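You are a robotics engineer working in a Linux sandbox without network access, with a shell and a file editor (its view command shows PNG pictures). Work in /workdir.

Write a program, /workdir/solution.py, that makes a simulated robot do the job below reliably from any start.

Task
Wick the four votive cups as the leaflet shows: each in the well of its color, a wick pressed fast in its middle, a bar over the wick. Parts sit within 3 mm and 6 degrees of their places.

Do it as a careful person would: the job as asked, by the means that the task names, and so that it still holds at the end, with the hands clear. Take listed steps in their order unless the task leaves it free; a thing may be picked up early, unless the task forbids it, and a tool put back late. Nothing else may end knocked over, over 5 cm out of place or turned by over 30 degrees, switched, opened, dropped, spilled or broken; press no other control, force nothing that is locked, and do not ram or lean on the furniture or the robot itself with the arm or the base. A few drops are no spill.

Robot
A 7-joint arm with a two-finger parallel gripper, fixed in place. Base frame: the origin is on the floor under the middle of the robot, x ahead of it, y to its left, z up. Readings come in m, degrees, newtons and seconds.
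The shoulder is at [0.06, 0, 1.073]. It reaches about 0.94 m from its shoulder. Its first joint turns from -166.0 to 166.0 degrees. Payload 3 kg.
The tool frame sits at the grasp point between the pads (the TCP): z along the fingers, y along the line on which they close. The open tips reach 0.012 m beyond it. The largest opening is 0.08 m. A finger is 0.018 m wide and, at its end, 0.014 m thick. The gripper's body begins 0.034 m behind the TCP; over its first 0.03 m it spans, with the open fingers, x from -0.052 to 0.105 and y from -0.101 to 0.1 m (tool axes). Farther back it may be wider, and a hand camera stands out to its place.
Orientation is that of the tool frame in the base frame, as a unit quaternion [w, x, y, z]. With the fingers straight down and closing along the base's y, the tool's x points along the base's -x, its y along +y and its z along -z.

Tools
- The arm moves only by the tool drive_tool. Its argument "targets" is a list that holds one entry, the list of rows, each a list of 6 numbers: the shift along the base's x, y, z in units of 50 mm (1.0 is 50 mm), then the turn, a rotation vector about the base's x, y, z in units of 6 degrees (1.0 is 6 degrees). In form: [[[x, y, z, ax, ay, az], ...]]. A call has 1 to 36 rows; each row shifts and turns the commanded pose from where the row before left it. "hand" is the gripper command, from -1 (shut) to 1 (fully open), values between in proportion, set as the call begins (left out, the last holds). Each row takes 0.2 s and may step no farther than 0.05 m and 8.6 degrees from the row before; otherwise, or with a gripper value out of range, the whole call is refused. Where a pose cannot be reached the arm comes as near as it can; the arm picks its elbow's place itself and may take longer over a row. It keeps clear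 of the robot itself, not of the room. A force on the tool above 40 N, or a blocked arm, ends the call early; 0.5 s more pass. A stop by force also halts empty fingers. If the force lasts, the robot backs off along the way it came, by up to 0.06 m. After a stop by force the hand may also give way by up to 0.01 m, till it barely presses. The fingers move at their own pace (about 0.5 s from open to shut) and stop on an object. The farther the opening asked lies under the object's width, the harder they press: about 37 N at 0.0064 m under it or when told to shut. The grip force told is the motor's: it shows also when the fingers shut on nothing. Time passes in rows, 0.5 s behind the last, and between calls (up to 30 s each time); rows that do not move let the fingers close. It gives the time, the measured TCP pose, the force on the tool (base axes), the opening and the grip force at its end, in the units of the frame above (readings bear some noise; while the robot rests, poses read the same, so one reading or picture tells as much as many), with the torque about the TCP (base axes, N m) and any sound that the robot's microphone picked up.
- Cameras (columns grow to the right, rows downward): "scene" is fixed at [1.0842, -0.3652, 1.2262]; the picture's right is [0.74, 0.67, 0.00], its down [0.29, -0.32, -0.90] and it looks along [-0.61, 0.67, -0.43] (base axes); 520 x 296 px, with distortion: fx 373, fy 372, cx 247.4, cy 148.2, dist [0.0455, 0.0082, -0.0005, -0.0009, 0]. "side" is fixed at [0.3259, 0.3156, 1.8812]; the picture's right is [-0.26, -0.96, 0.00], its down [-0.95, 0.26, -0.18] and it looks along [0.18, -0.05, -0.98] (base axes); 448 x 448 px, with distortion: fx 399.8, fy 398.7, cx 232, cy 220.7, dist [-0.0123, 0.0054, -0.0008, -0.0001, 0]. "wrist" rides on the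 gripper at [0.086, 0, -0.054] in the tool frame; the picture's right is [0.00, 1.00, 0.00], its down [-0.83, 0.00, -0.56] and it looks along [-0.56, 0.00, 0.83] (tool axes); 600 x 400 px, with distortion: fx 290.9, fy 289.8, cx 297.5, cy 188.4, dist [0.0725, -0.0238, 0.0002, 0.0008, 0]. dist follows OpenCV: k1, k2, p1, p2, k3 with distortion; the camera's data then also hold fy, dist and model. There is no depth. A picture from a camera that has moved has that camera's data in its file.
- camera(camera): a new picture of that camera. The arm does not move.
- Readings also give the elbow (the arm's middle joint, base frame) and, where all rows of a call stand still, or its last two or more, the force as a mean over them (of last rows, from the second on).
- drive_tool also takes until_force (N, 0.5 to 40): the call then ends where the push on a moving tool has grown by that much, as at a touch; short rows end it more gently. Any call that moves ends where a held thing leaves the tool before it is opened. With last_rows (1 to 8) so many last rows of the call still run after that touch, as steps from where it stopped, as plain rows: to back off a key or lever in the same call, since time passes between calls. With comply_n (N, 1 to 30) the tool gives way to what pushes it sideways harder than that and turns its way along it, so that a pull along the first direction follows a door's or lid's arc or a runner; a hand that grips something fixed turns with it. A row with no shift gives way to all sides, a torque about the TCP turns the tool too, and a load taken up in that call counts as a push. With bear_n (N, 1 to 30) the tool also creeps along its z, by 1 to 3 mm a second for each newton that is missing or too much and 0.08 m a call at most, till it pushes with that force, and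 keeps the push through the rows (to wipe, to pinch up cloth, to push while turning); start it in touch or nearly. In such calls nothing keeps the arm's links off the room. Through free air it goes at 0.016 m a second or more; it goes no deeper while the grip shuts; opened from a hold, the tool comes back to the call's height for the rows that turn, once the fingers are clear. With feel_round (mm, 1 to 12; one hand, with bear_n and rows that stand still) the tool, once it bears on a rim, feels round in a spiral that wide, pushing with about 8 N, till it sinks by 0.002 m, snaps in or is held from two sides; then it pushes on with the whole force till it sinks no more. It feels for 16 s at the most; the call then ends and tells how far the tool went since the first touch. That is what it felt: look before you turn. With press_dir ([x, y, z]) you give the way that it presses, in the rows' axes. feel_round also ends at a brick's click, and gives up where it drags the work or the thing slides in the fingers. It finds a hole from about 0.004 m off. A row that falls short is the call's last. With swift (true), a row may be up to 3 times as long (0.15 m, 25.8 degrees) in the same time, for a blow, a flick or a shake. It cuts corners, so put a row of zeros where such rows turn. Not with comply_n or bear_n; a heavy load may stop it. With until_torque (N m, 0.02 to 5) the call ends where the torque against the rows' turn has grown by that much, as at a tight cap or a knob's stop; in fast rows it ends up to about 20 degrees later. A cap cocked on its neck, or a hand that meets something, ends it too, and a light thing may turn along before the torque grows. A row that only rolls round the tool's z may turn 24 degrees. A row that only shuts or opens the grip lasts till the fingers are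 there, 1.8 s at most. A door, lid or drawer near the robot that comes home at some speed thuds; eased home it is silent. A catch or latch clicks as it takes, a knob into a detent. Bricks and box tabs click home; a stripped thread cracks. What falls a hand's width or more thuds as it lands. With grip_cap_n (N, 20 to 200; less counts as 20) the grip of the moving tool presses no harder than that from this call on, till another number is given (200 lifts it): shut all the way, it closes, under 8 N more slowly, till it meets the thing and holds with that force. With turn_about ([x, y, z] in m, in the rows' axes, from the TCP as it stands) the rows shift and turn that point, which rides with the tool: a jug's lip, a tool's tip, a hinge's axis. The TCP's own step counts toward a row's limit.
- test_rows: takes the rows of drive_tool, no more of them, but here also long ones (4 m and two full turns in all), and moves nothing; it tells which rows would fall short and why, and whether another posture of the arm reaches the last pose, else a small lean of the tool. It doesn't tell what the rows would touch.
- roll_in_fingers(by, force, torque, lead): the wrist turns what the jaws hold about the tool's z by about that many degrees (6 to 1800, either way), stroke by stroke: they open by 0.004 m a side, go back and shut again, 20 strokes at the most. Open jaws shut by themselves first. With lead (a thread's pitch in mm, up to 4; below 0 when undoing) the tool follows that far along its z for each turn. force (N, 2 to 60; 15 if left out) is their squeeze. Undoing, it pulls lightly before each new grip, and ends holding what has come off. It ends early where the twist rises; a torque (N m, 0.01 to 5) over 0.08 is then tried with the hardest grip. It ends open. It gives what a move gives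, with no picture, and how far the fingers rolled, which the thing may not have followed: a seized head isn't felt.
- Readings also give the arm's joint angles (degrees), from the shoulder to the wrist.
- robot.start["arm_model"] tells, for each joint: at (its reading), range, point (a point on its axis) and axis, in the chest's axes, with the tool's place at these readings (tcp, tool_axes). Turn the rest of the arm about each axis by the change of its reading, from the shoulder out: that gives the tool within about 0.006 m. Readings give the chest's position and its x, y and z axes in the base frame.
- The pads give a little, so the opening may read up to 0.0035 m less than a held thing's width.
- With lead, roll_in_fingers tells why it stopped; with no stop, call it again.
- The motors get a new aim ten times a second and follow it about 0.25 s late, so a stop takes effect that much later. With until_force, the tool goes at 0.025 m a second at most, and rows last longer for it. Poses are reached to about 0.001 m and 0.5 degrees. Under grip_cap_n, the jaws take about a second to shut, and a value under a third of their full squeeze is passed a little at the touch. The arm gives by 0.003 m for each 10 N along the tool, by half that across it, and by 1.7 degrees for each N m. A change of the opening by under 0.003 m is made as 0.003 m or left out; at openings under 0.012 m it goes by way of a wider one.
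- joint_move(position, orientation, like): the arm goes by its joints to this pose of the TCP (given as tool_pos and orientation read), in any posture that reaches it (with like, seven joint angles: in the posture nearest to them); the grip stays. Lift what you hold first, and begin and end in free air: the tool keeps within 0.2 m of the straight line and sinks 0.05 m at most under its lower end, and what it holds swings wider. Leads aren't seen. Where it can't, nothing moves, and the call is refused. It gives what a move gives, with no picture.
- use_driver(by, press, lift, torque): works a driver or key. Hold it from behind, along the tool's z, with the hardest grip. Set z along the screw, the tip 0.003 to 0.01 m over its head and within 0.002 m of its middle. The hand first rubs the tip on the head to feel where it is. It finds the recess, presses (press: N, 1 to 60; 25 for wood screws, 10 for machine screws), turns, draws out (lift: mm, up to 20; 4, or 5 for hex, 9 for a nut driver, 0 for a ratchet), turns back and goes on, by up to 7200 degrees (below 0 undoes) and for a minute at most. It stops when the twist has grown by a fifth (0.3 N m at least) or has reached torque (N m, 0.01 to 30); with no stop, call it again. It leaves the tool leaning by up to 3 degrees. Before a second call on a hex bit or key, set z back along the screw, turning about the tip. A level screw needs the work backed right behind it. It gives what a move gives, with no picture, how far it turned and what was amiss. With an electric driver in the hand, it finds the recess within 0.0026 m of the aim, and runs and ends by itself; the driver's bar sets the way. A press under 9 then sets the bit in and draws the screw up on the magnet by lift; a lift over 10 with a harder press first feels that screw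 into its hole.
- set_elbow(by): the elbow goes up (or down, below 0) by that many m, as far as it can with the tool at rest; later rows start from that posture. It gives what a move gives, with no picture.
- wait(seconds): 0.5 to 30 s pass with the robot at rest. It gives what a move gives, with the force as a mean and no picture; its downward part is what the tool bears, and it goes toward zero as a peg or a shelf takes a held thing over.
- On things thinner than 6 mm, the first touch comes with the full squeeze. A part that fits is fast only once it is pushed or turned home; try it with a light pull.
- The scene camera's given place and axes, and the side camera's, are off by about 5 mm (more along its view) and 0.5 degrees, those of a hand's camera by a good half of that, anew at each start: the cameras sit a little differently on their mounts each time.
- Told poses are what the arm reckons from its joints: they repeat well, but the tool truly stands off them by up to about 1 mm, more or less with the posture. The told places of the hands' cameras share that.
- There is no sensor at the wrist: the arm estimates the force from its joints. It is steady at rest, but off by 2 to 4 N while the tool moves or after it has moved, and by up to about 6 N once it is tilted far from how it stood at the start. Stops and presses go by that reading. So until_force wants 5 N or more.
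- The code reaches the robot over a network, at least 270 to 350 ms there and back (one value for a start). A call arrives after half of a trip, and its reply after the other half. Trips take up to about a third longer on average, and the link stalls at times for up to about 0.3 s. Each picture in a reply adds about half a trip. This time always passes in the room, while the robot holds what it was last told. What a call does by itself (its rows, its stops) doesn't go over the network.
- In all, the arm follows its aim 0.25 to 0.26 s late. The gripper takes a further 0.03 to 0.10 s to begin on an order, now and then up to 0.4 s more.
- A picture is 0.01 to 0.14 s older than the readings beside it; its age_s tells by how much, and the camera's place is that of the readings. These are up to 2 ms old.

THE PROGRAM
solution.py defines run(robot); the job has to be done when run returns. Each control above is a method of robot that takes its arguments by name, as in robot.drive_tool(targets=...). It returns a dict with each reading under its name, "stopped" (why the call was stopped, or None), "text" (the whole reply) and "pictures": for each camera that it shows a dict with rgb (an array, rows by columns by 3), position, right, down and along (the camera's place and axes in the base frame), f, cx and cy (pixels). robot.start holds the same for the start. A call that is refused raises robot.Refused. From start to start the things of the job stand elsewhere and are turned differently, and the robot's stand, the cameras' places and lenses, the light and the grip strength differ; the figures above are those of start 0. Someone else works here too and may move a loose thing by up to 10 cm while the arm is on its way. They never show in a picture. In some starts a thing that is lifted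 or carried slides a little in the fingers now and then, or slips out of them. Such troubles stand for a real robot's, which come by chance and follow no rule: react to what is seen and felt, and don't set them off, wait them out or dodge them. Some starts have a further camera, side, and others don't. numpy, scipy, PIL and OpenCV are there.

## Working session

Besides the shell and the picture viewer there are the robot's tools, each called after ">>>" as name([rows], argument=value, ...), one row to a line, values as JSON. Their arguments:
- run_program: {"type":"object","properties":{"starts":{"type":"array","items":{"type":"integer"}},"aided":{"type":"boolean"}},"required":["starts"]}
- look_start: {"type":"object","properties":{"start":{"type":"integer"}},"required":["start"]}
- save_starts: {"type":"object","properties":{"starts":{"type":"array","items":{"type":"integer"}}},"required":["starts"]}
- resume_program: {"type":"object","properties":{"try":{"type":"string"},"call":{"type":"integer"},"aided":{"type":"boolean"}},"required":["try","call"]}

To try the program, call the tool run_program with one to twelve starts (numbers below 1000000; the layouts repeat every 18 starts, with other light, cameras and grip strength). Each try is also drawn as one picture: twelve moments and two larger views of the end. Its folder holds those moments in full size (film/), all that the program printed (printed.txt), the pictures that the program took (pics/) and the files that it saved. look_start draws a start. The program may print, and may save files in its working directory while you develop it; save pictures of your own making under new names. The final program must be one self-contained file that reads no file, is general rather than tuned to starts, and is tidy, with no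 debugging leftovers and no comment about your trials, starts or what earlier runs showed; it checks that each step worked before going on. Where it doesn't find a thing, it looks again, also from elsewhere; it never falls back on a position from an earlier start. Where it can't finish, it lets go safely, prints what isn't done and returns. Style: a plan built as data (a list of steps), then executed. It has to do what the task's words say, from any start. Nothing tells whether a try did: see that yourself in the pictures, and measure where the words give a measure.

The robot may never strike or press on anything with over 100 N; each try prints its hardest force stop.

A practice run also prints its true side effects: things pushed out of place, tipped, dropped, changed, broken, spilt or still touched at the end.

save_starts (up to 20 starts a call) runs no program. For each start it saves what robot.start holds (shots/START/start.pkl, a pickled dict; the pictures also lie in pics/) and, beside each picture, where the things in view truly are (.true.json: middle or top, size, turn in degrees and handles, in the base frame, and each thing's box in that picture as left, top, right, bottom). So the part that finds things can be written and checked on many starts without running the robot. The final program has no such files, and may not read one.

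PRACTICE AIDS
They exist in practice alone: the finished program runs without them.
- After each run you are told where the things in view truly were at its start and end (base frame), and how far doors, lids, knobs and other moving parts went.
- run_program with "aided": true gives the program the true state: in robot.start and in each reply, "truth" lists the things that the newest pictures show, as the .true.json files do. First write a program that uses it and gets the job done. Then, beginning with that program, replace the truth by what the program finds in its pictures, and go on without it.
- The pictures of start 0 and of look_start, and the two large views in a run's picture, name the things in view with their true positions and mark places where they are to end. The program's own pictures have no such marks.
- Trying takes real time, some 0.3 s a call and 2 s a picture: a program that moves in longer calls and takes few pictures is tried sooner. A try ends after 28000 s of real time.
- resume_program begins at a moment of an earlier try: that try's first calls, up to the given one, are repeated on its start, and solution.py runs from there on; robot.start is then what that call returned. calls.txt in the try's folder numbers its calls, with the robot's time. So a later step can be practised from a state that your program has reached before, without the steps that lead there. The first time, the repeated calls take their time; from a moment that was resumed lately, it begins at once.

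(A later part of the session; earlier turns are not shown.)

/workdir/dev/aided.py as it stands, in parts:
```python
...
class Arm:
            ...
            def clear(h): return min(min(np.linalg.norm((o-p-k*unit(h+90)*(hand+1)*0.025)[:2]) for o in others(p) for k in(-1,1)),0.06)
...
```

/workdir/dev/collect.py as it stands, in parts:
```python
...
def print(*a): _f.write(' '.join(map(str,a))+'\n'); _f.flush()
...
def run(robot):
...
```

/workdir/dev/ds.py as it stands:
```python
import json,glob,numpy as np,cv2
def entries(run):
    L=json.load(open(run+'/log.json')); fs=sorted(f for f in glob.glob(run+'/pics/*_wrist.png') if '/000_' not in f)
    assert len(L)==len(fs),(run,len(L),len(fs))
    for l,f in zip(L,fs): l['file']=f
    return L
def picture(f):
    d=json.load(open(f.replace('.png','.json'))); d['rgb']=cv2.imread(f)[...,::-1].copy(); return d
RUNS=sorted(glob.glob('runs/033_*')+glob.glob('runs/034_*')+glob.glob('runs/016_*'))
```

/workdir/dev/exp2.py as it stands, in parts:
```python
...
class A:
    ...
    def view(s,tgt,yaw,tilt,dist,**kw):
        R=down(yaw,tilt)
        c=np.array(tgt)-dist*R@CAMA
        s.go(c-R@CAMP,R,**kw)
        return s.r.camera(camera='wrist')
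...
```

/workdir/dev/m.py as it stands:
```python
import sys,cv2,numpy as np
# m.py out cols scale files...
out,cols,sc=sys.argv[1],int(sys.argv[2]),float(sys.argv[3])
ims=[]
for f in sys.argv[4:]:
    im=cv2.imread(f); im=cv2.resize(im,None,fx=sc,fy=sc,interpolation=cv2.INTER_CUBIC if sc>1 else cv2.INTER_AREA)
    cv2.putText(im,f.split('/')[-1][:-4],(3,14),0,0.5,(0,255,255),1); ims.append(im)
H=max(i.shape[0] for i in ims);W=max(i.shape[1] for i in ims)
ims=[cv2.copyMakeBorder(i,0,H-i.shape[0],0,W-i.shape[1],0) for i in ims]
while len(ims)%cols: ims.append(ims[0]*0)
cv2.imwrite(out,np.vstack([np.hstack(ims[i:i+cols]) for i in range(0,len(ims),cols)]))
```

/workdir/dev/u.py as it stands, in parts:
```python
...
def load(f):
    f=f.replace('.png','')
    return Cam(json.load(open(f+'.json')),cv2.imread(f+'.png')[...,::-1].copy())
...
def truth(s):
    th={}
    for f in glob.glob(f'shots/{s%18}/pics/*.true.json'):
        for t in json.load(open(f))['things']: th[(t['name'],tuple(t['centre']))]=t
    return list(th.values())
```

View /workdir/dev/a.png

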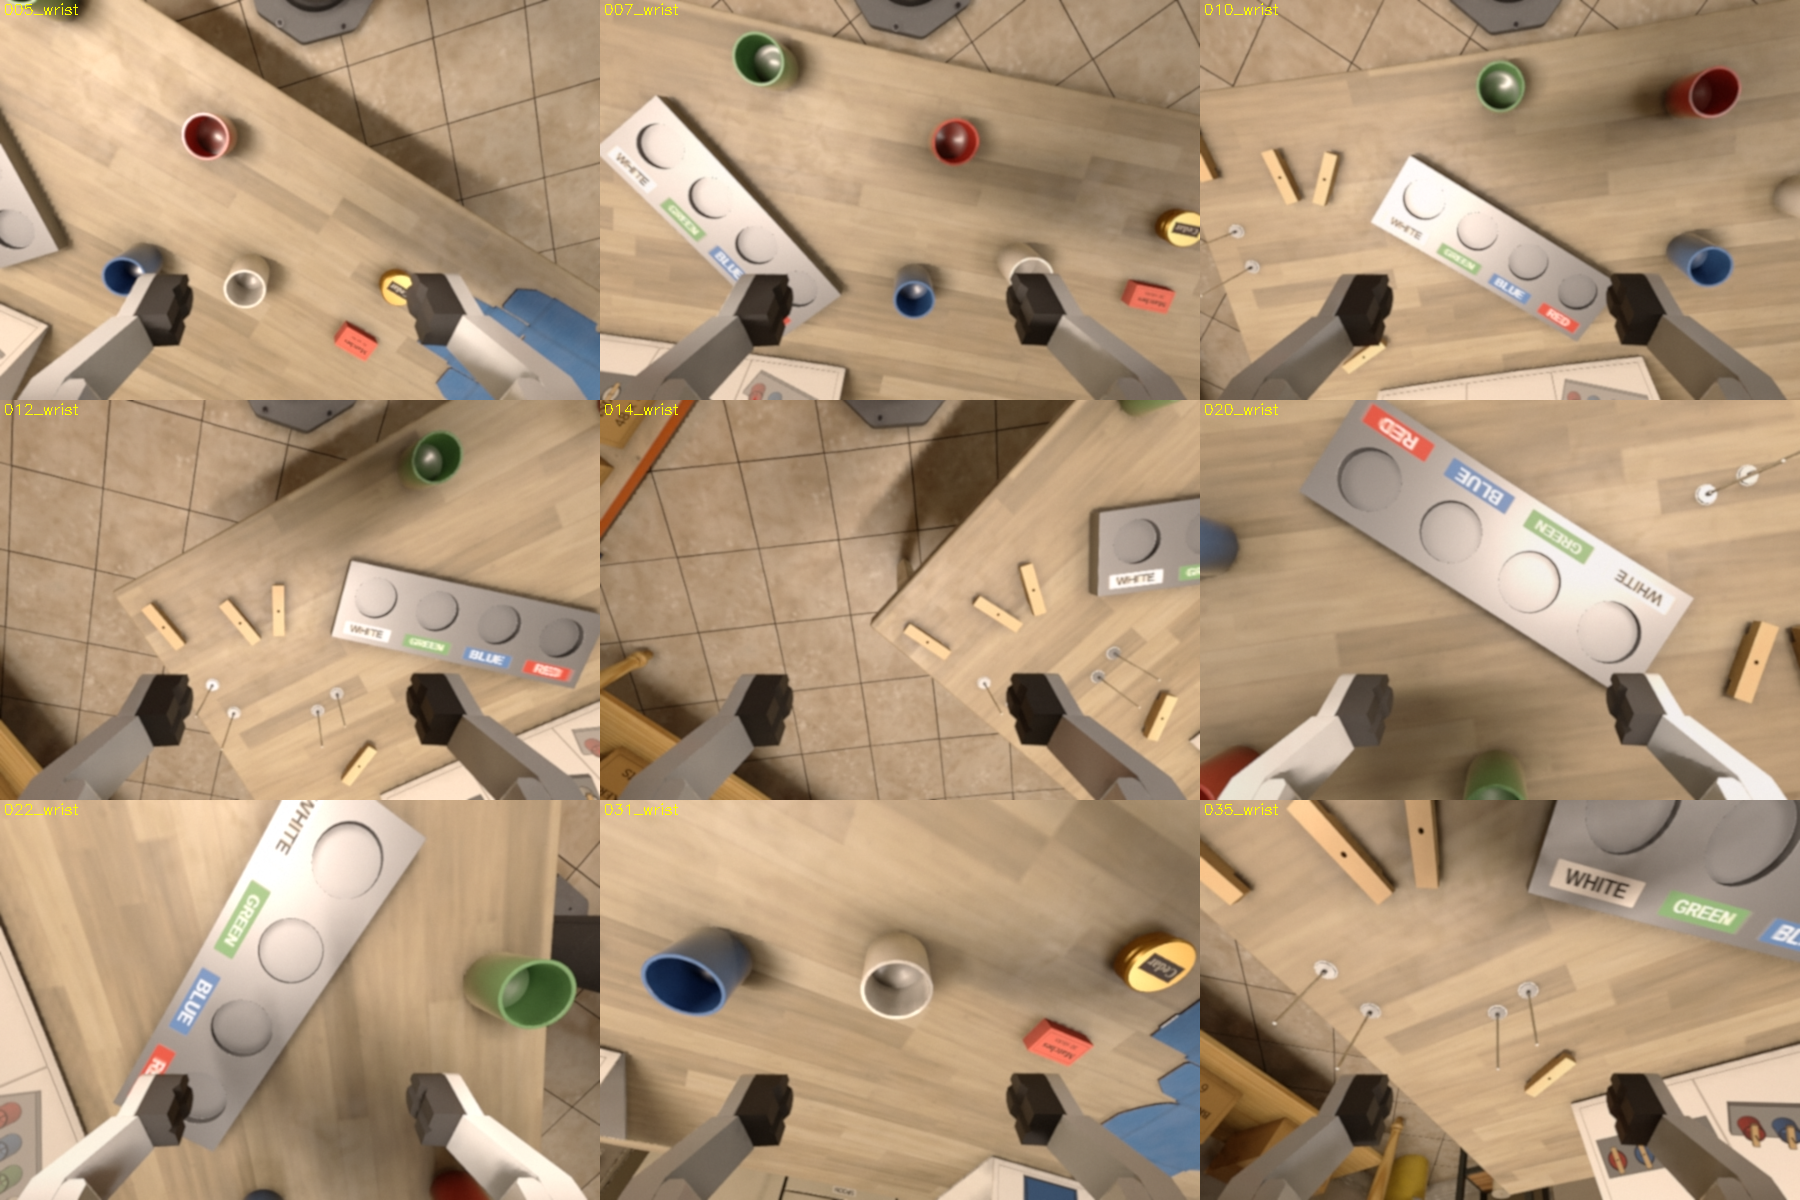

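```bash
cd /workdir; python3 - <<'E'
import sys; sys.path.insert(0,'dev')
from ds import *
import subprocess
fs=[]
for r,ii in (('034_start48',(2,4,8)),('033_start41',(2,4,8)),('033_start44',(2,4,12))):
    L=entries('runs/'+r); fs+=[L[i]['file'] for i in ii]
subprocess.run(['python3','dev/m.py','dev/a.png','3','1']+fs)
L=entries('runs/016_start21')
print([(i,l['tag']) for i,l in enumerate(L)])
E
```

```text
[(0, 'survey'), (1, 'survey'), (2, 'survey'), (3, 'survey'), (4, 'survey'), (5, 'survey'), (6, 'plate'), (7, 'plate'), (8, 'plate'), (9, 'plate'), (10, 'hover white'), (11, 'near white'), (12, 'lifted white'), (13, 'over white'), (14, 'low white'), (15, 'seated white'), (16, 'placed white'), (17, 'hover green'), (18, 'near green'), (19, 'lifted green'), (20, 'over green'), (21, 'low green'), (22, 'seated green'), (23, 'placed green'), (24, 'hover blue'), (25, 'near blue'), (26, 'lifted blue'), (27, 'over blue'), (28, 'low blue'), (29, 'seated blue'), (30, 'placed blue'), (31, 'hover red'), (32, 'near red'), (33, 'lifted red'), (34, 'over red'), (35, 'low red'), (36, 'seated red'), (37, 'placed red'), (38, 'hover wick'), (39, 'near wick'), (40, 'lifted wick'), (41, 'over wick'), (42, 'low wick'), (43, 'seated wick'), (44, 'pull wick'), (45, 'placed wick'), (46, 'hover wick'), (47, 'near wick'), (48, 'lifted wick'), (49, 'over wick'), (50, 'low wick'), (51, 'seated wick'), (52, 'pull wick'), (53, 'placed wick'), (54, 'hover wick'), (55, 'near wick'), (56, 'lifted wick'), (57, 'over wick'), (58, 'low wick'), (59, 'seated wick'), (60, 'pull wick'), (61, 'placed wick'), (62, 'hover wick'), (63, 'near wick'), (64, 'lifted wick'), (65, 'over wick'), (66, 'low wick'), (67, 'seated wick'), (68, 'pull wick'), (69, 'placed wick'), (70, 'hover bar'), (71, 'near bar'), (72, 'lifted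 bar'), (73, 'hover bar'), (74, 'near bar'), (75, 'lifted bar'), (76, 'over bar'), (77, 'low bar'), (78, 'seated bar'), (79, 'placed bar'), (80, 'hover bar'), (81, 'near bar'), (82, 'lifted bar'), (83, 'over bar'), (84, 'low bar'), (85, 'seated bar'), (86, 'placed bar'), (87, 'hover bar')]
```

View /workdir/dev/a.png

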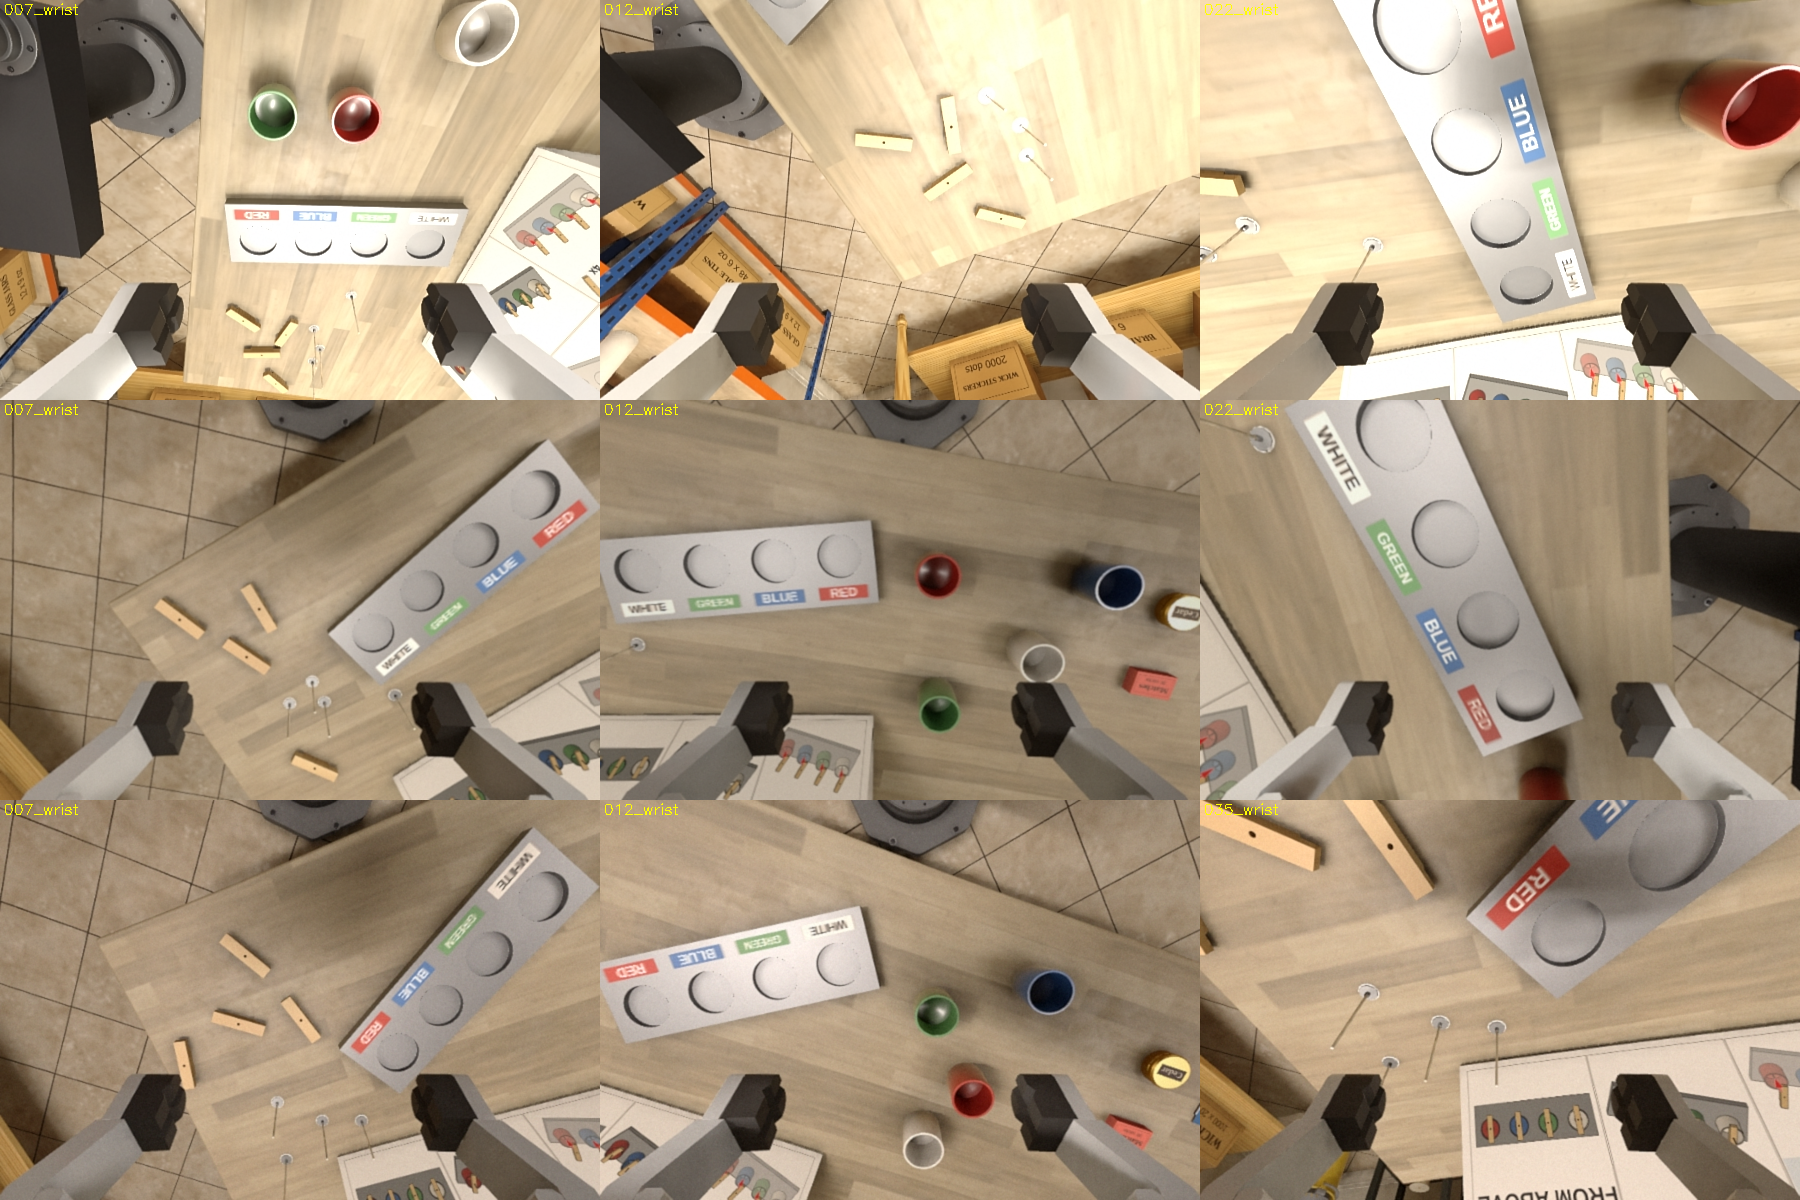

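```bash
cd /workdir; python3 - <<'E'
import sys; sys.path.insert(0,'dev')
from ds import *
import subprocess
L=entries('runs/016_start21')
subprocess.run(['python3','dev/m.py','dev/a.png','3','1']+[L[i]['file'] for i in (18,20,21,47,49,50,51,74,76,77,78,79)])
for i in (18,20,21,47,49,50,51,74,76,77,78,79): print(L[i]['tag'],L[i]['tool_pos'])
E
```

```text
near green [0.2541, 0.5078, 0.8397]
over green [0.458, 0.555, 0.8309]
low green [0.4578, 0.5549, 0.8075]
near wick [0.7413, 0.241, 0.8501]
over wick [0.4577, 0.5558, 0.8854]
low wick [0.4575, 0.5556, 0.8346]
seated wick [0.4584, 0.5561, 0.8281]
near bar [0.6606, 0.198, 0.8486]
over bar [0.4586, 0.5555, 0.8628]
low bar [0.4578, 0.5567, 0.8531]
seated bar [0.4584, 0.5561, 0.8157]
placed bar [0.4579, 0.5563, 0.9006]
```

View /workdir/dev/a.png

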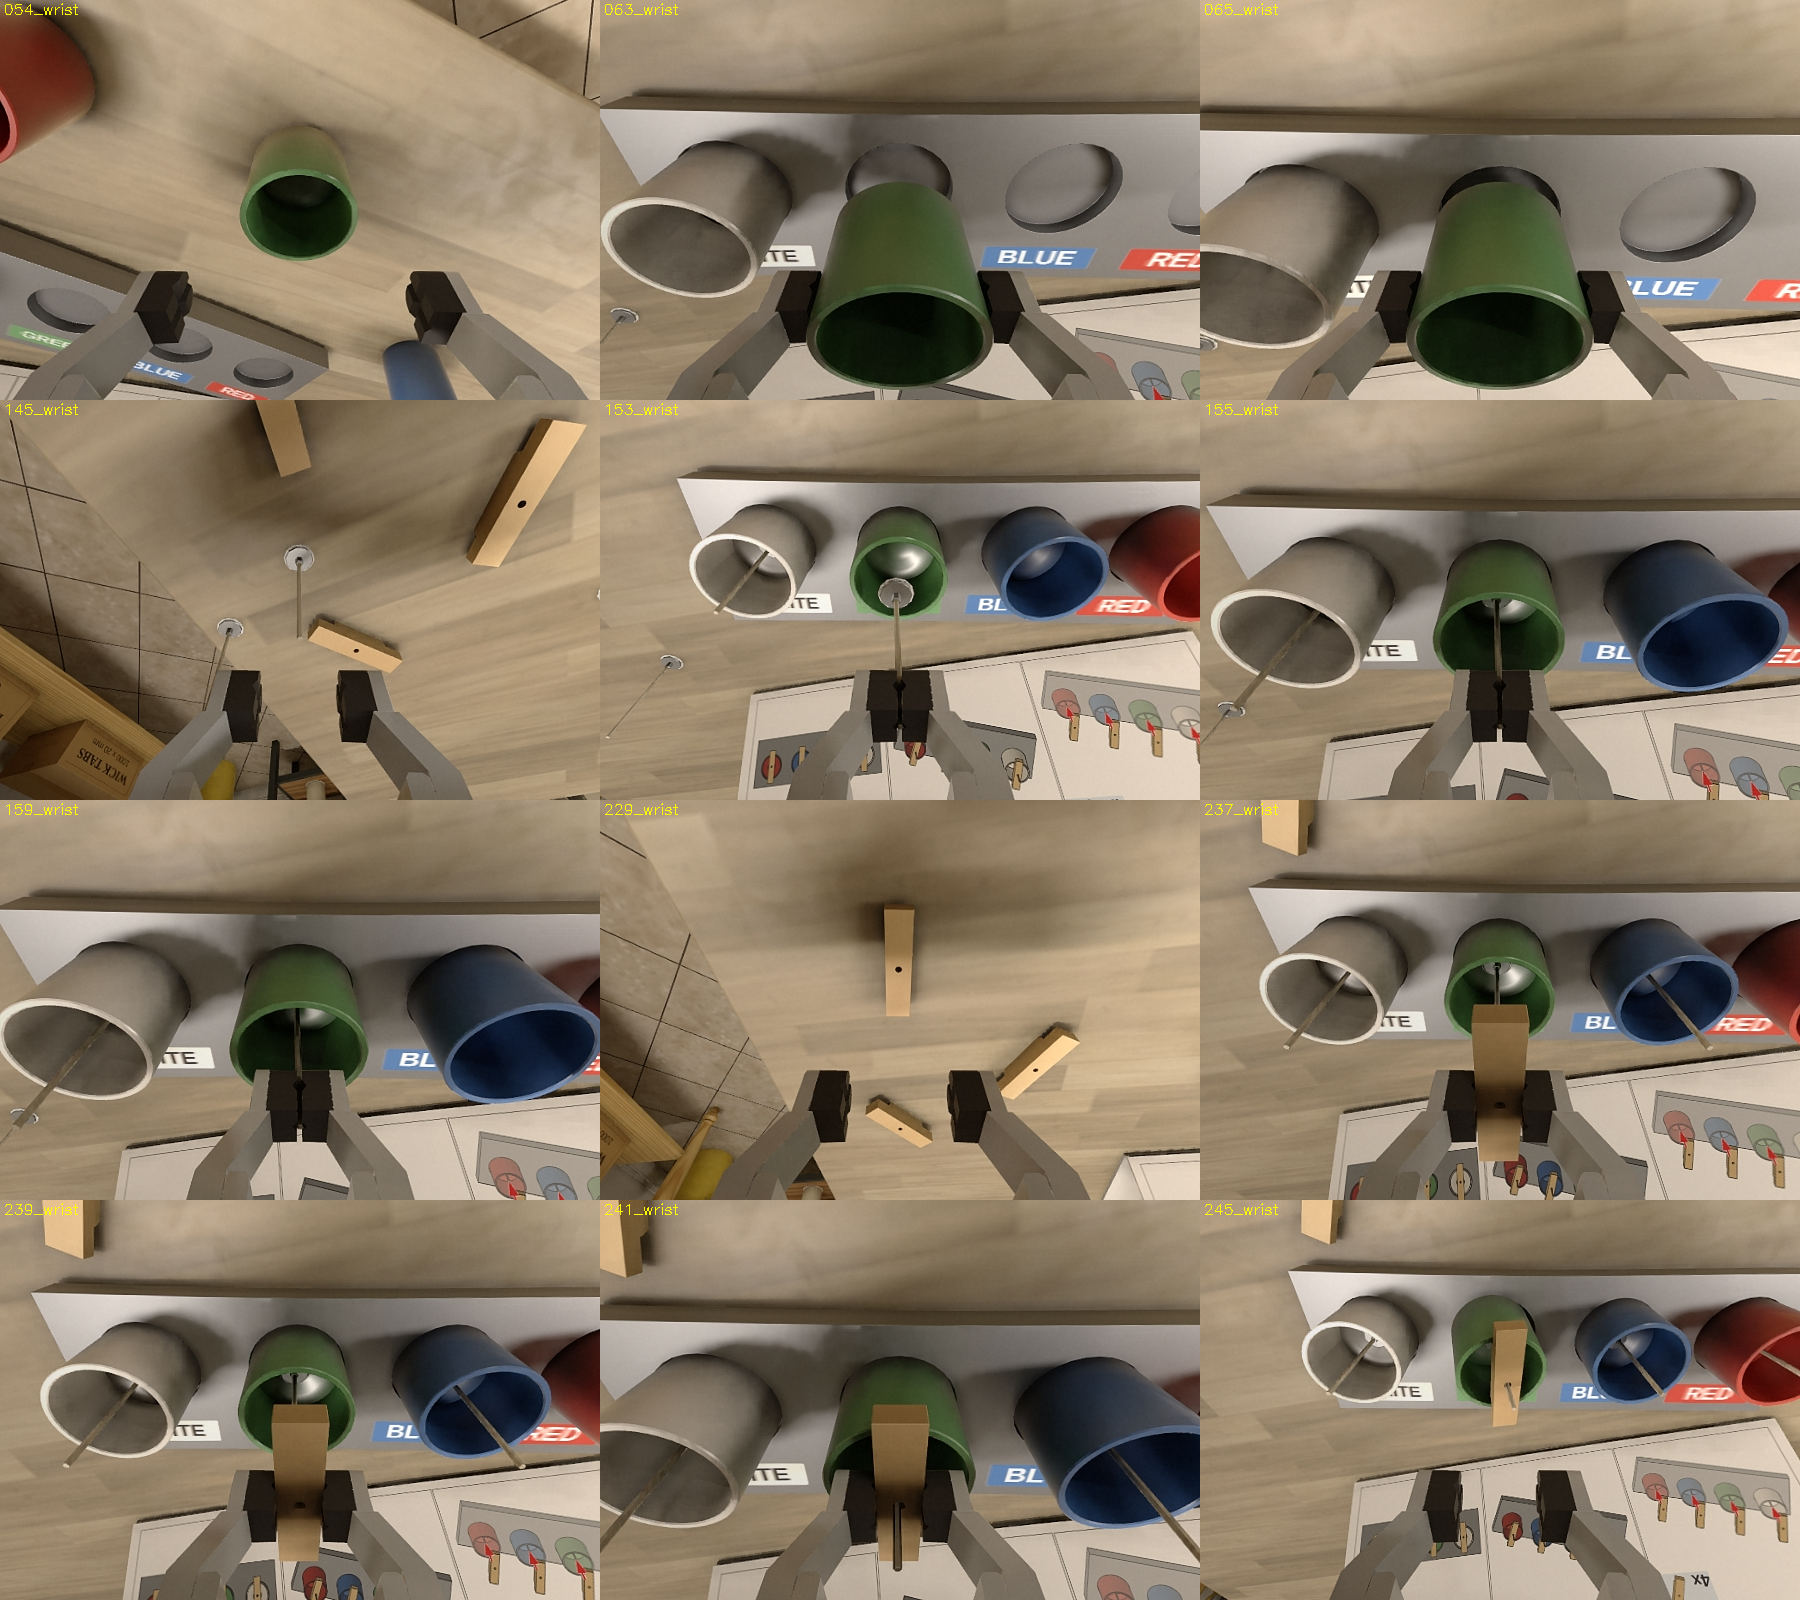

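```bash
cd /workdir; cat > dev/vis.py <<'E'
import cv2
import numpy as np
from scipy.spatial.transform import Rotation

TABLE=0.74
def unit(deg):
    a=np.radians(deg); return np.array([np.cos(a),np.sin(a),0.0])
def rot(v): return Rotation.from_rotvec(v,degrees=True).as_matrix()

class View:
    def __init__(self,picture,mount=np.zeros(6),opening=0.08):
        left,_,right=np.linalg.svd(np.array([picture[k] for k in('right','down','along')]).T)
        self.told_axes=left@right; self.told_place=np.array(picture['position'],float)
        self.focal=np.array([picture['f'],picture['fy']]); self.centre=np.array([picture['cx'],picture['cy']]); self.dist=picture['dist']
        self.rgb=np.asarray(picture['rgb'],np.float32)
        self.log=cv2.GaussianBlur(np.log(self.rgb+20),(0,0),0.7)
        self.remount(mount)
        self.clear=np.ones(self.rgb.shape[:2],np.float32)
        tool=self.told_axes@CAMERA_AXES.T; tcp=self.told_place-tool@CAMERA_PLACE
        for side in(-1,1):
            for pts in FINGER:
                P=np.array([[x,side*(y+opening/2),z] for x,y,z in pts])
                cv2.fillConvexPoly(self.clear,cv2.convexHull(self.project(tcp+P@tool.T).round().astype(np.int32)),0)
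    def remount(self,mount):
        self.place=self.told_place+self.told_axes@mount[:3]; self.axes=self.told_axes@rot(mount[3:])
    def project(self,points):
        q=(points-self.place)@self.axes; depth=np.maximum(q[...,2],1e-3)
        x,y=np.clip(q[...,0]/depth,-1.5,1.5),np.clip(q[...,1]/depth,-1.0,1.0)
        k1,k2,p1,p2,k3=self.dist; r=x*x+y*y; g=1+r*(k1+r*(k2+r*k3))
        return np.stack([x*g+2*p1*x*y+p2*(r+2*x*x),y*g+p1*(r+2*y*y)+2*p2*x*y],-1)*self.focal+self.centre
    def ground(self,uv,z):
        K=np.array([[self.focal[0],0,self.centre[0]],[0,self.focal[1],self.centre[1]],[0,0,1]])
        n=cv2.undistortPoints(np.array(uv,float).reshape(-1,1,2),K,np.array(self.dist,float)).reshape(-1,2)
        rays=np.c_[n,np.ones(len(n))]@self.axes.T
        return self.place+rays*((z-self.place[2])/rays[:,2:])
def sample(image,uv,border=cv2.BORDER_CONSTANT):
    flat=np.ascontiguousarray(uv,np.float32).reshape(-1,uv.shape[-2],2)
    out=cv2.remap(image,flat,None,cv2.INTER_LINEAR,borderMode=border)
    return out.reshape(uv.shape[:-1]+image.shape[2:])
CAMERA_PLACE=np.array([0.086,0,-0.054])
CAMERA_AXES=np.array([[0,1,0],[-0.8264,0,-0.5631],[-0.5631,0,0.8264]]).T
def box(x,y,z): return [(a,b,c) for a in x for b in y for c in z]
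FINGER=[box((-0.012,0.012),(-0.003,0.017),(-0.014,0.016)),box((-0.012,0.012),(0.004,0.017),(-0.014,))+box((-0.014,0.014),(0.008,0.03),(-0.05,))]
E
python3 - <<'E'
import sys; sys.path.insert(0,'dev')
from ds import *; from vis import *
ims=[]
for r,i in (('033_start36',2),('034_start48',2),('016_start21',47),('016_start21',49),('033_start41',4),('016_start21',76)):
    l=entries('runs/'+r)[i]; v=View(picture(l['file']),opening=l['opening']); im=v.rgb.astype(np.uint8).copy()
    e=cv2.Canny((v.clear*255).astype(np.uint8),10,20)>0; im[e]=(0,255,0); ims.append(im[200:,:,::-1])
cv2.imwrite('dev/a.png',np.vstack([np.hstack(ims[i:i+2]) for i in (0,2,4)]))
E
python3 - <<'E'
import sys; sys.path.insert(0,'dev')
from u import *
for s in range(18):
    T=truth(s); p=[t for t in T if 'plate' in t['name']][0]; L=[t for t in T if t['name']=='leaflet']
    pol=lambda c:(round(np.hypot(c[0]-.06,c[1]),3),round(np.degrees(np.arctan2(c[1],c[0]-.06))))
    l=L[0]; d=np.array(l['centre'])-p['centre']; y=np.radians(l['yaw'])
    print(s,'plate',pol(p['centre']),p['yaw'],'leaf',pol(l['centre']),l['yaw'],'rel',np.round([d[0]*np.cos(y)+d[1]*np.sin(y),-d[0]*np.sin(y)+d[1]*np.cos(y)],3),l['size'],len(L),sorted(set(t['name'] for t in T if not any(k in t['name'] for k in('votive','bar','plate','leaf')))))
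E
```

```text
Traceback (most recent call last):
  File "<stdin>", line 6, in <module>
IndexError: list index out of range
```

View /workdir/dev/a.png

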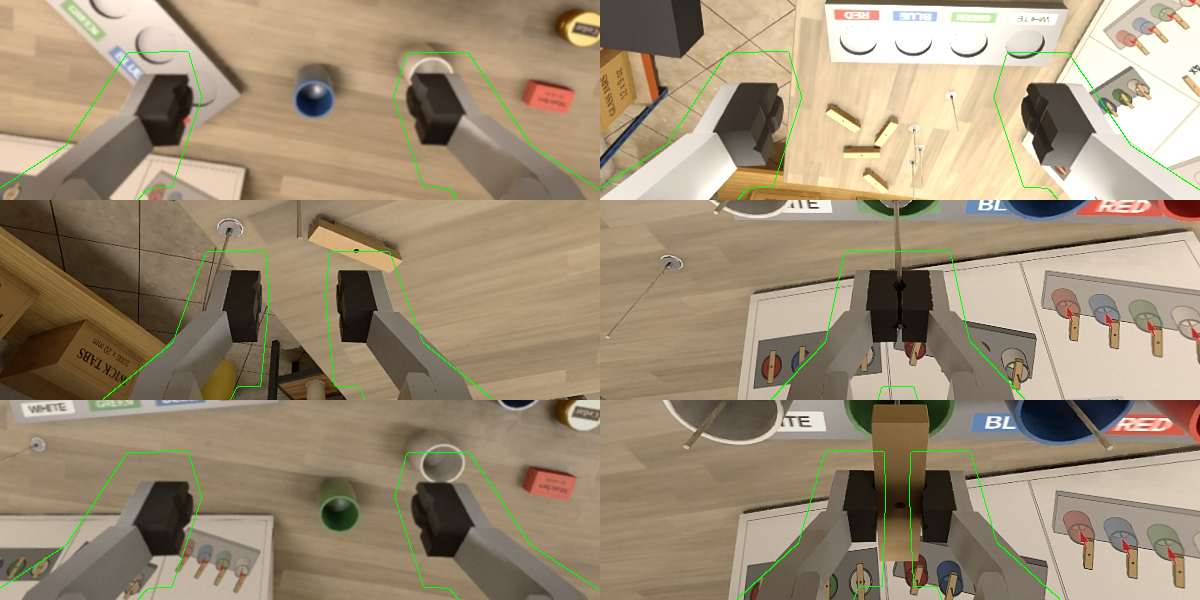

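```bash
cd /workdir; cat >> dev/ds.py <<'E'
def things(run):
    T={}
    for l in entries(run):
        if l['tag'] in('survey','plate'):
            for t in l['truth']: T[(t['name'],tuple(np.round(t['centre'],2)))]=t
    return list(T.values())
E
python3 - <<'E'
import sys; sys.path.insert(0,'dev')
from ds import *
for r in RUNS:
    T=things(r); p=[t for t in T if 'plate' in t['name']][0]; L=[t for t in T if t['name']=='leaflet']
    pol=lambda c:(float(round(np.hypot(c[0]-.06,c[1]),3)),round(np.degrees(np.arctan2(c[1],c[0]-.06))))
    l=L[0]; d=np.array(l['centre'])-p['centre']; y=np.radians(l['yaw'])
    print(r[5:],int(r.split('start')[1])%18,'plate',pol(p['centre']),p['yaw'],'leaf',pol(l['centre']),l['yaw'],'rel',np.round([d[0]*np.cos(y)+d[1]*np.sin(y),-d[0]*np.sin(y)+d[1]*np.cos(y)],3),l['size'],len(T))
    j=json.load(open(r+'/pics/000_wrist.json')); print('     ',j['f'],j['cx'],j['dist'],j['along'])
E
```

```text
016_start20 2 plate (0.637, 67) -139.0 leaf (0.941, 58) -46.0 rel [0.024 0.327] [0.42, 0.193, 0.265] 14
      290.9 297.5 [0.0725, -0.0238, 0.0002, 0.0008, 0] [0.563, 0.0002, -0.8264]
016_start21 3 plate (0.711, 57) 124.0 leaf (0.921, 53) -43.0 rel [0.024 0.216] [0.42, 0.193, 0.265] 15
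      290.9 297.5 [0.0725, -0.0238, 0.0002, 0.0008, 0] [0.5626, 0.0022, -0.8268]
033_start36 0 plate (0.678, 37) 94.0 leaf (0.981, 39) -44.0 rel [0.019 0.304] [0.42, 0.193, 0.265] 18
      290.9 297.5 [0.0725, -0.0238, 0.0002, 0.0008, 0] [0.5635, -0.0006, -0.8261]
033_start37 1 plate (0.506, 71) -130.0 leaf (0.809, 60) -36.0 rel [0.063 0.32 ] [0.42, 0.193, 0.265] 15
      290.9 297.5 [0.0725, -0.0238, 0.0002, 0.0008, 0] [0.5607, -0.0002, -0.828]
033_start38 2 plate (0.637, 67) -139.0 leaf (0.941, 58) -46.0 rel [0.024 0.327] [0.42, 0.193, 0.265] 15
      290.9 297.5 [0.0725, -0.0238, 0.0002, 0.0008, 0] [0.5606, -0.0009, -0.8281]
033_start40 4 plate (0.656, 94) 1.0 leaf (0.895, 78) -2.0 rel [0.232 0.228] [0.42, 0.193, 0.265] 18
      290.9 297.5 [0.0725, -0.0238, 0.0002, 0.0008, 0] [0.5626, -0.0017, -0.8268]
033_start41 5 plate (0.597, 80) -165.0 leaf (0.912, 84) 9.0 rel [0.04  0.317] [0.42, 0.193, 0.265] 18
      290.9 297.5 [0.0725, -0.0238, 0.0002, 0.0008, 0] [0.5623, -0.0018, -0.827]
033_start42 6 plate (0.624, 71) 83.0 leaf (0.894, 87) -3.0 rel [-0.175  0.294] [0.42, 0.193, 0.265] 17
      290.9 297.5 [0.0725, -0.0238, 0.0002, 0.0008, 0] [0.563, -0.0004, -0.8265]
033_start43 7 plate (0.621, 43) -45.0 leaf (0.939, 38) -43.0 rel [0.112 0.307] [0.42, 0.193, 0.265] 16
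      290.9 297.5 [0.0725, -0.0238, 0.0002, 0.0008, 0] [0.5622, -0.0002, -0.827]
033_start44 8 plate (0.605, 89) 32.0 leaf (0.93, 87) -2.0 rel [0.025 0.325] [0.42, 0.193, 0.265] 16
      290.9 297.5 [0.0725, -0.0238, 0.0002, 0.0008, 0] [0.5623, -0.0001, -0.827]
033_start45 9 plate (0.619, 63) -161.0 leaf (0.949, 61) -41.0 rel [-0.049  0.328] [0.42, 0.193, 0.265] 14
      290.9 297.5 [0.0725, -0.0238, 0.0002, 0.0008, 0] [0.5619, -0.0012, -0.8271]
034_start46 10 plate (0.527, 53) -124.0 leaf (0.869, 51) -42.0 rel [0.002 0.343] [0.42, 0.193, 0.265] 18
      290.9 297.5 [0.0725, -0.0238, 0.0002, 0.0008, 0] [0.5629, -0.0008, -0.8265]
034_start47 11 plate (0.576, 83) -6.0 leaf (0.813, 85) 8.0 rel [0.029 0.236] [0.42, 0.193, 0.265] 16
      290.9 297.5 [0.0725, -0.0238, 0.0002, 0.0008, 0] [0.5631, -0.0001, -0.8264]
034_start48 12 plate (0.621, 94) -79.0 leaf (0.935, 92) 3.0 rel [0.033 0.315] [0.42, 0.193, 0.265] 14
      290.9 297.5 [0.0725, -0.0238, 0.0002, 0.0008, 0] [0.5629, -0.0006, -0.8265]
034_start49 13 plate (0.61, 53) 46.0 leaf (0.944, 43) -50.0 rel [0.079 0.348] [0.42, 0.193, 0.265] 16
      290.9 297.5 [0.0725, -0.0238, 0.0002, 0.0008, 0] [0.5596, 0.0026, -0.8287]
034_start50 14 plate (0.569, 63) -94.0 leaf (0.918, 70) 0.0 rel [0.054 0.356] [0.42, 0.193, 0.265] 17
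      290.9 297.5 [0.0725, -0.0238, 0.0002, 0.0008, 0] [0.5621, 0.0002, -0.8271]
034_start51 15 plate (0.616, 74) -4.0 leaf (0.926, 79) 0.0 rel [0.003 0.317] [0.42, 0.193, 0.265] 18
      290.9 297.5 [0.0725, -0.0238, 0.0002, 0.0008, 0] [0.5615, 0.0014, -0.8275]
034_start52 16 plate (0.637, 93) -20.0 leaf (0.867, 97) 0.0 rel [-0.077  0.224] [0.42, 0.193, 0.265] 18
      290.9 297.5 [0.0725, -0.0238, 0.0002, 0.0008, 0] [0.5603, 0.0002, -0.8283]
034_start53 17 plate (0.726, 80) -5.0 leaf (0.965, 82) 4.0 rel [0.031 0.237] [0.42, 0.193, 0.265] 18
      290.9 297.5 [0.0725, -0.0238, 0.0002, 0.0008, 0] [0.5618, -0.0019, -0.8272]
```

```bash
cd /workdir; cat >> dev/vis.py <<'E'

class Overhead:
    def __init__(self,view,z):
        height=view.place[2]-z; self.pitch=height/view.focal[0]; self.z=z
        h,w=view.clear.shape
        edge=view.ground([(u,v) for u in(0,w/2,w) for v in(0,h/2,h)],z)
        edge=np.clip(edge,view.place-1.5*height,view.place+1.5*height)
        self.low=edge.min(0); xs,ys=[np.arange(self.low[i],edge[:,i].max(),self.pitch) for i in(0,1)]
        uv=view.project(np.stack(np.broadcast_arrays(xs,ys[:,None],z),-1))
        self.log=sample(view.log,uv,cv2.BORDER_REPLICATE); self.clear=sample(view.clear,uv)>0.99
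        gx,gy=cv2.Sobel(self.log,-1,1,0,scale=1/8),cv2.Sobel(self.log,-1,0,1,scale=1/8)
        power=(gx*gx+gy*gy).sum(-1); weight=self.clear/(power+view.floor**2)
        self.cos2=(gx*gx-gy*gy).sum(-1)*weight; self.sin2=2*(gx*gy).sum(-1)*weight
    def match(self,points,tangents):
        half=int(np.abs(points[:,:2]).max()/self.pitch)+2; angle=2*np.arctan2(tangents[:,0],-tangents[:,1])
        i,j=(np.round(points[:,:2]/self.pitch).astype(int)+half).T; score=0
        for field,part in((self.cos2,np.cos(angle)),(self.sin2,np.sin(angle))):
            kernel=np.zeros((2*half+1,2*half+1),np.float32); np.add.at(kernel,(j,i),part/len(points))
            score=score+cv2.filter2D(field,-1,kernel,borderType=cv2.BORDER_CONSTANT)
        return score
    def blur(self,image,size): return cv2.GaussianBlur(image,(0,0),size/self.pitch)
    def peaks(self,score,least,apart,most=12):
        n=2*int(apart/self.pitch)+1
        j,i=np.nonzero((score>=cv2.dilate(score,np.ones((n,n),np.uint8)))&(score>least)&self.clear)
        order=np.argsort(-score[j,i])[:most]
        return [(np.array([*(self.low[:2]+self.pitch*np.array([i[k],j[k]])),self.z]),float(score[j[k],i[k]])) for k in order]
def circle(radius,z=0,n=60,centre=(0,0)):
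    a=np.linspace(0,2*np.pi,n,endpoint=False); c,s=np.cos(a),np.sin(a)
    return np.stack([np.c_[centre[0]+radius*c,centre[1]+radius*s,z+0*a],np.c_[-s,c,0*a]])
def line(a,b,n):
    a,b=np.array(a,float),np.array(b,float); t=(np.arange(n)[:,None]+0.5)/n
    return np.stack([a+(b-a)*t,(b-a)/np.linalg.norm(b-a)+0*t])
def join(*parts): return np.concatenate(parts,1)
def rectangle(length,width,z=0,step=0.003,centre=(0,0)):
    c=[(centre[0]+a*length/2,centre[1]+b*width/2,z) for a,b in((-1,-1),(1,-1),(1,1),(-1,1))]
    return join(*[line(c[i],c[(i+1)%4],max(2,round((width if i%2 else length)/step))) for i in range(4)])
def posed(shape,pose):
    R=rot([0,0,pose[3]]) if len(pose)>3 else np.eye(3)
    if len(pose)>4: R=R@rot([pose[4],pose[5],0])
    return np.stack([shape[0]@R.T+pose[:3],shape[1]@R.T])
E
python3 - <<'E'
import re
s=open('/workdir/dev/vis.py').read()
s=s.replace("        self.remount(mount)\n","""        gx,gy=cv2.Sobel(self.log,-1,1,0,scale=1/8),cv2.Sobel(self.log,-1,0,1,scale=1/8)
        self.floor=2.5*float(np.sqrt(np.median((gx*gx+gy*gy).sum(-1))))
        self.remount(mount)
""")
open('/workdir/dev/vis.py','w').write(s)
E
cat > dev/t3.py <<'E'
import sys,time; sys.path.insert(0,'dev')
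from ds import *; from vis import *
rows=[]
for r in RUNS:
    T=things(r); fl=[]
    for l in entries(r):
        if l['tag'] not in('survey',): continue
        v=View(picture(l['file']),opening=l['opening']); o=Overhead(v,0.792); fl.append(v.floor)
        a=o.match(*circle(0.028,n=120)); b=o.match(*circle(0.0247,n=120))
        for p,s in o.peaks((a+b)/2,0.3,0.02):
            t=min(T,key=lambda t:np.linalg.norm(np.array(t['centre'][:2])-p[:2])); d=np.linalg.norm(np.array(t['centre'][:2])-p[:2])
            ring=circle(0.022,n=40)[0]+p; c=np.median(sample(v.log,v.project(ring)[None])[0],0); ring=circle(0.0264,n=40)[0]+p; c2=np.median(sample(v.log,v.project(ring)[None])[0],0); m=np.median(v.log[::4,::4].reshape(-1,3),0)
            rows.append((r[9:],l['file'][-13:-10],t['name'] if d<0.012 or 'plate' in t['name'] and d<0.17 else 'none',round(d*1000,1),round(s,2),np.round([c[0]-c[1]-m[0]+m[1],c[2]-c[1]-m[2]+m[1],c2[0]-c2[1]-m[0]+m[1],c2[2]-c2[1]-m[2]+m[1],c2[1]-m[1]],2)))
    print(r,np.round(fl,3))
import collections
for n in sorted(set(r[2] for r in rows)):
    R=[r for r in rows if r[2]==n]; print(n,len(R),'score',np.percentile([r[4] for r in R],[0,5,25,50,95,100]).round(2),'d',np.percentile([r[3] for r in R],[50,95]).round(1)); print(np.percentile([r[5] for r in R],[0,5,50,95,100],axis=0).round(2).T.tolist())
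E
time python3 dev/t3.py
```

```text
runs/016_start20 [0.049 0.046 0.039 0.036 0.039 0.042]
runs/016_start21 [0.041 0.04  0.037 0.038 0.042 0.045]
runs/033_start36 [0.036 0.033 0.032 0.032 0.035 0.038 0.042]
runs/033_start37 [0.041 0.038 0.037 0.035 0.035 0.046 0.049]
runs/033_start38 [0.034 0.033 0.03  0.031 0.035 0.044 0.043]
runs/033_start40 [0.043 0.039 0.037 0.032 0.034 0.035 0.038]
runs/033_start41 [0.05  0.044 0.039 0.036 0.035 0.035 0.039]
runs/033_start42 [0.035 0.032 0.032 0.036 0.036 0.043 0.047]
runs/033_start43 [0.048 0.043 0.041 0.036 0.038 0.039 0.042]
runs/033_start44 [0.052 0.048 0.044 0.043 0.042 0.044 0.051]
runs/033_start45 [0.046 0.042 0.04  0.039 0.04  0.047 0.052]
runs/034_start46 [0.041 0.038 0.034 0.034 0.032 0.035 0.039]
runs/034_start47 [0.036 0.034 0.037 0.041 0.045 0.052 0.061]
runs/034_start48 [0.037 0.033 0.037 0.034 0.039 0.052 0.06 ]
runs/034_start49 [0.04  0.036 0.035 0.033 0.035 0.039 0.042]
runs/034_start50 [0.031 0.033 0.032 0.032 0.038 0.045 0.047]
runs/034_start51 [0.044 0.04  0.035 0.031 0.029 0.028 0.029]
runs/034_start52 [0.046 0.043 0.039 0.037 0.037 0.038 0.042]
runs/034_start53 [0.04  0.038 0.037 0.038 0.042 0.047 0.052]
blue votive cup 49 score [0.44 0.53 0.87 0.9  0.95 0.96] d [3.2 8. ]
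[[-0.5, -0.49, -0.44, -0.28, -0.23], [0.35, 0.42, 0.51, 0.56, 0.58], [-0.28, -0.26, -0.19, -0.11, -0.09], [0.17, 0.19, 0.3, 0.35, 0.38], [-0.3, -0.27, -0.17, 0.14, 0.19]]
green votive cup 53 score [0.53 0.81 0.84 0.85 0.93 0.97] d [3.6 8.1]
[[-0.49, -0.47, -0.43, -0.3, -0.29], [-0.47, -0.41, -0.35, -0.21, -0.17], [-0.28, -0.25, -0.22, -0.14, -0.12], [-0.18, -0.17, -0.12, 0.01, 0.07], [-0.21, -0.19, -0.03, 0.11, 0.26]]
none 659 score [0.3  0.3  0.32 0.35 0.54 0.77] d [129.  444.3]
[[-0.37, -0.14, 0.0, 0.32, 0.52], [-0.6, -0.26, -0.01, 0.16, 0.4], [-0.34, -0.09, 0.01, 0.15, 0.39], [-0.49, -0.19, -0.01, 0.14, 0.34], [-2.41, -0.74, -0.17, 0.22, 0.31]]
pouring plate 197 score [0.32 0.41 0.46 0.49 0.57 0.75] d [ 61.9 135.7]
[[-0.13, -0.1, -0.07, -0.06, -0.04], [0.07, 0.12, 0.14, 0.15, 0.21], [-0.12, -0.09, -0.07, -0.06, -0.04], [0.07, 0.12, 0.13, 0.15, 0.18], [-0.31, -0.13, 0.04, 0.31, 0.38]]
red votive cup 57 score [0.46 0.5  0.77 0.89 0.95 0.96] d [3.8 7.2]
[[0.52, 0.58, 0.96, 1.08, 1.14], [-0.1, -0.07, -0.03, 0.05, 0.07], [0.02, 0.08, 0.37, 0.52, 0.59], [-0.04, -0.01, 0.03, 0.1, 0.11], [-0.78, -0.55, -0.36, 0.13, 0.23]]
sealed travel tin 1 score [0.74 0.74 0.74 0.74 0.74 0.74] d [9.6 9.6]
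[[0.08, 0.08, 0.08, 0.08, 0.08], [-0.18, -0.18, -0.18, -0.18, -0.18], [0.02, 0.02, 0.02, 0.02, 0.02], [-0.09, -0.09, -0.09, -0.09, -0.09], [-0.19, -0.19, -0.19, -0.19, -0.19]]
white votive cup 57 score [0.51 0.55 0.88 0.95 0.97 0.97] d [4.3 8.3]
[[-0.05, -0.05, -0.04, -0.01, 0.02], [-0.04, -0.0, 0.05, 0.08, 0.08], [-0.1, -0.1, -0.06, -0.04, -0.04], [0.06, 0.06, 0.08, 0.15, 0.16], [0.05, 0.17, 0.3, 0.39, 0.41]]
real	0m20.690s
user	0m20.259s
sys	0m0.824s
```

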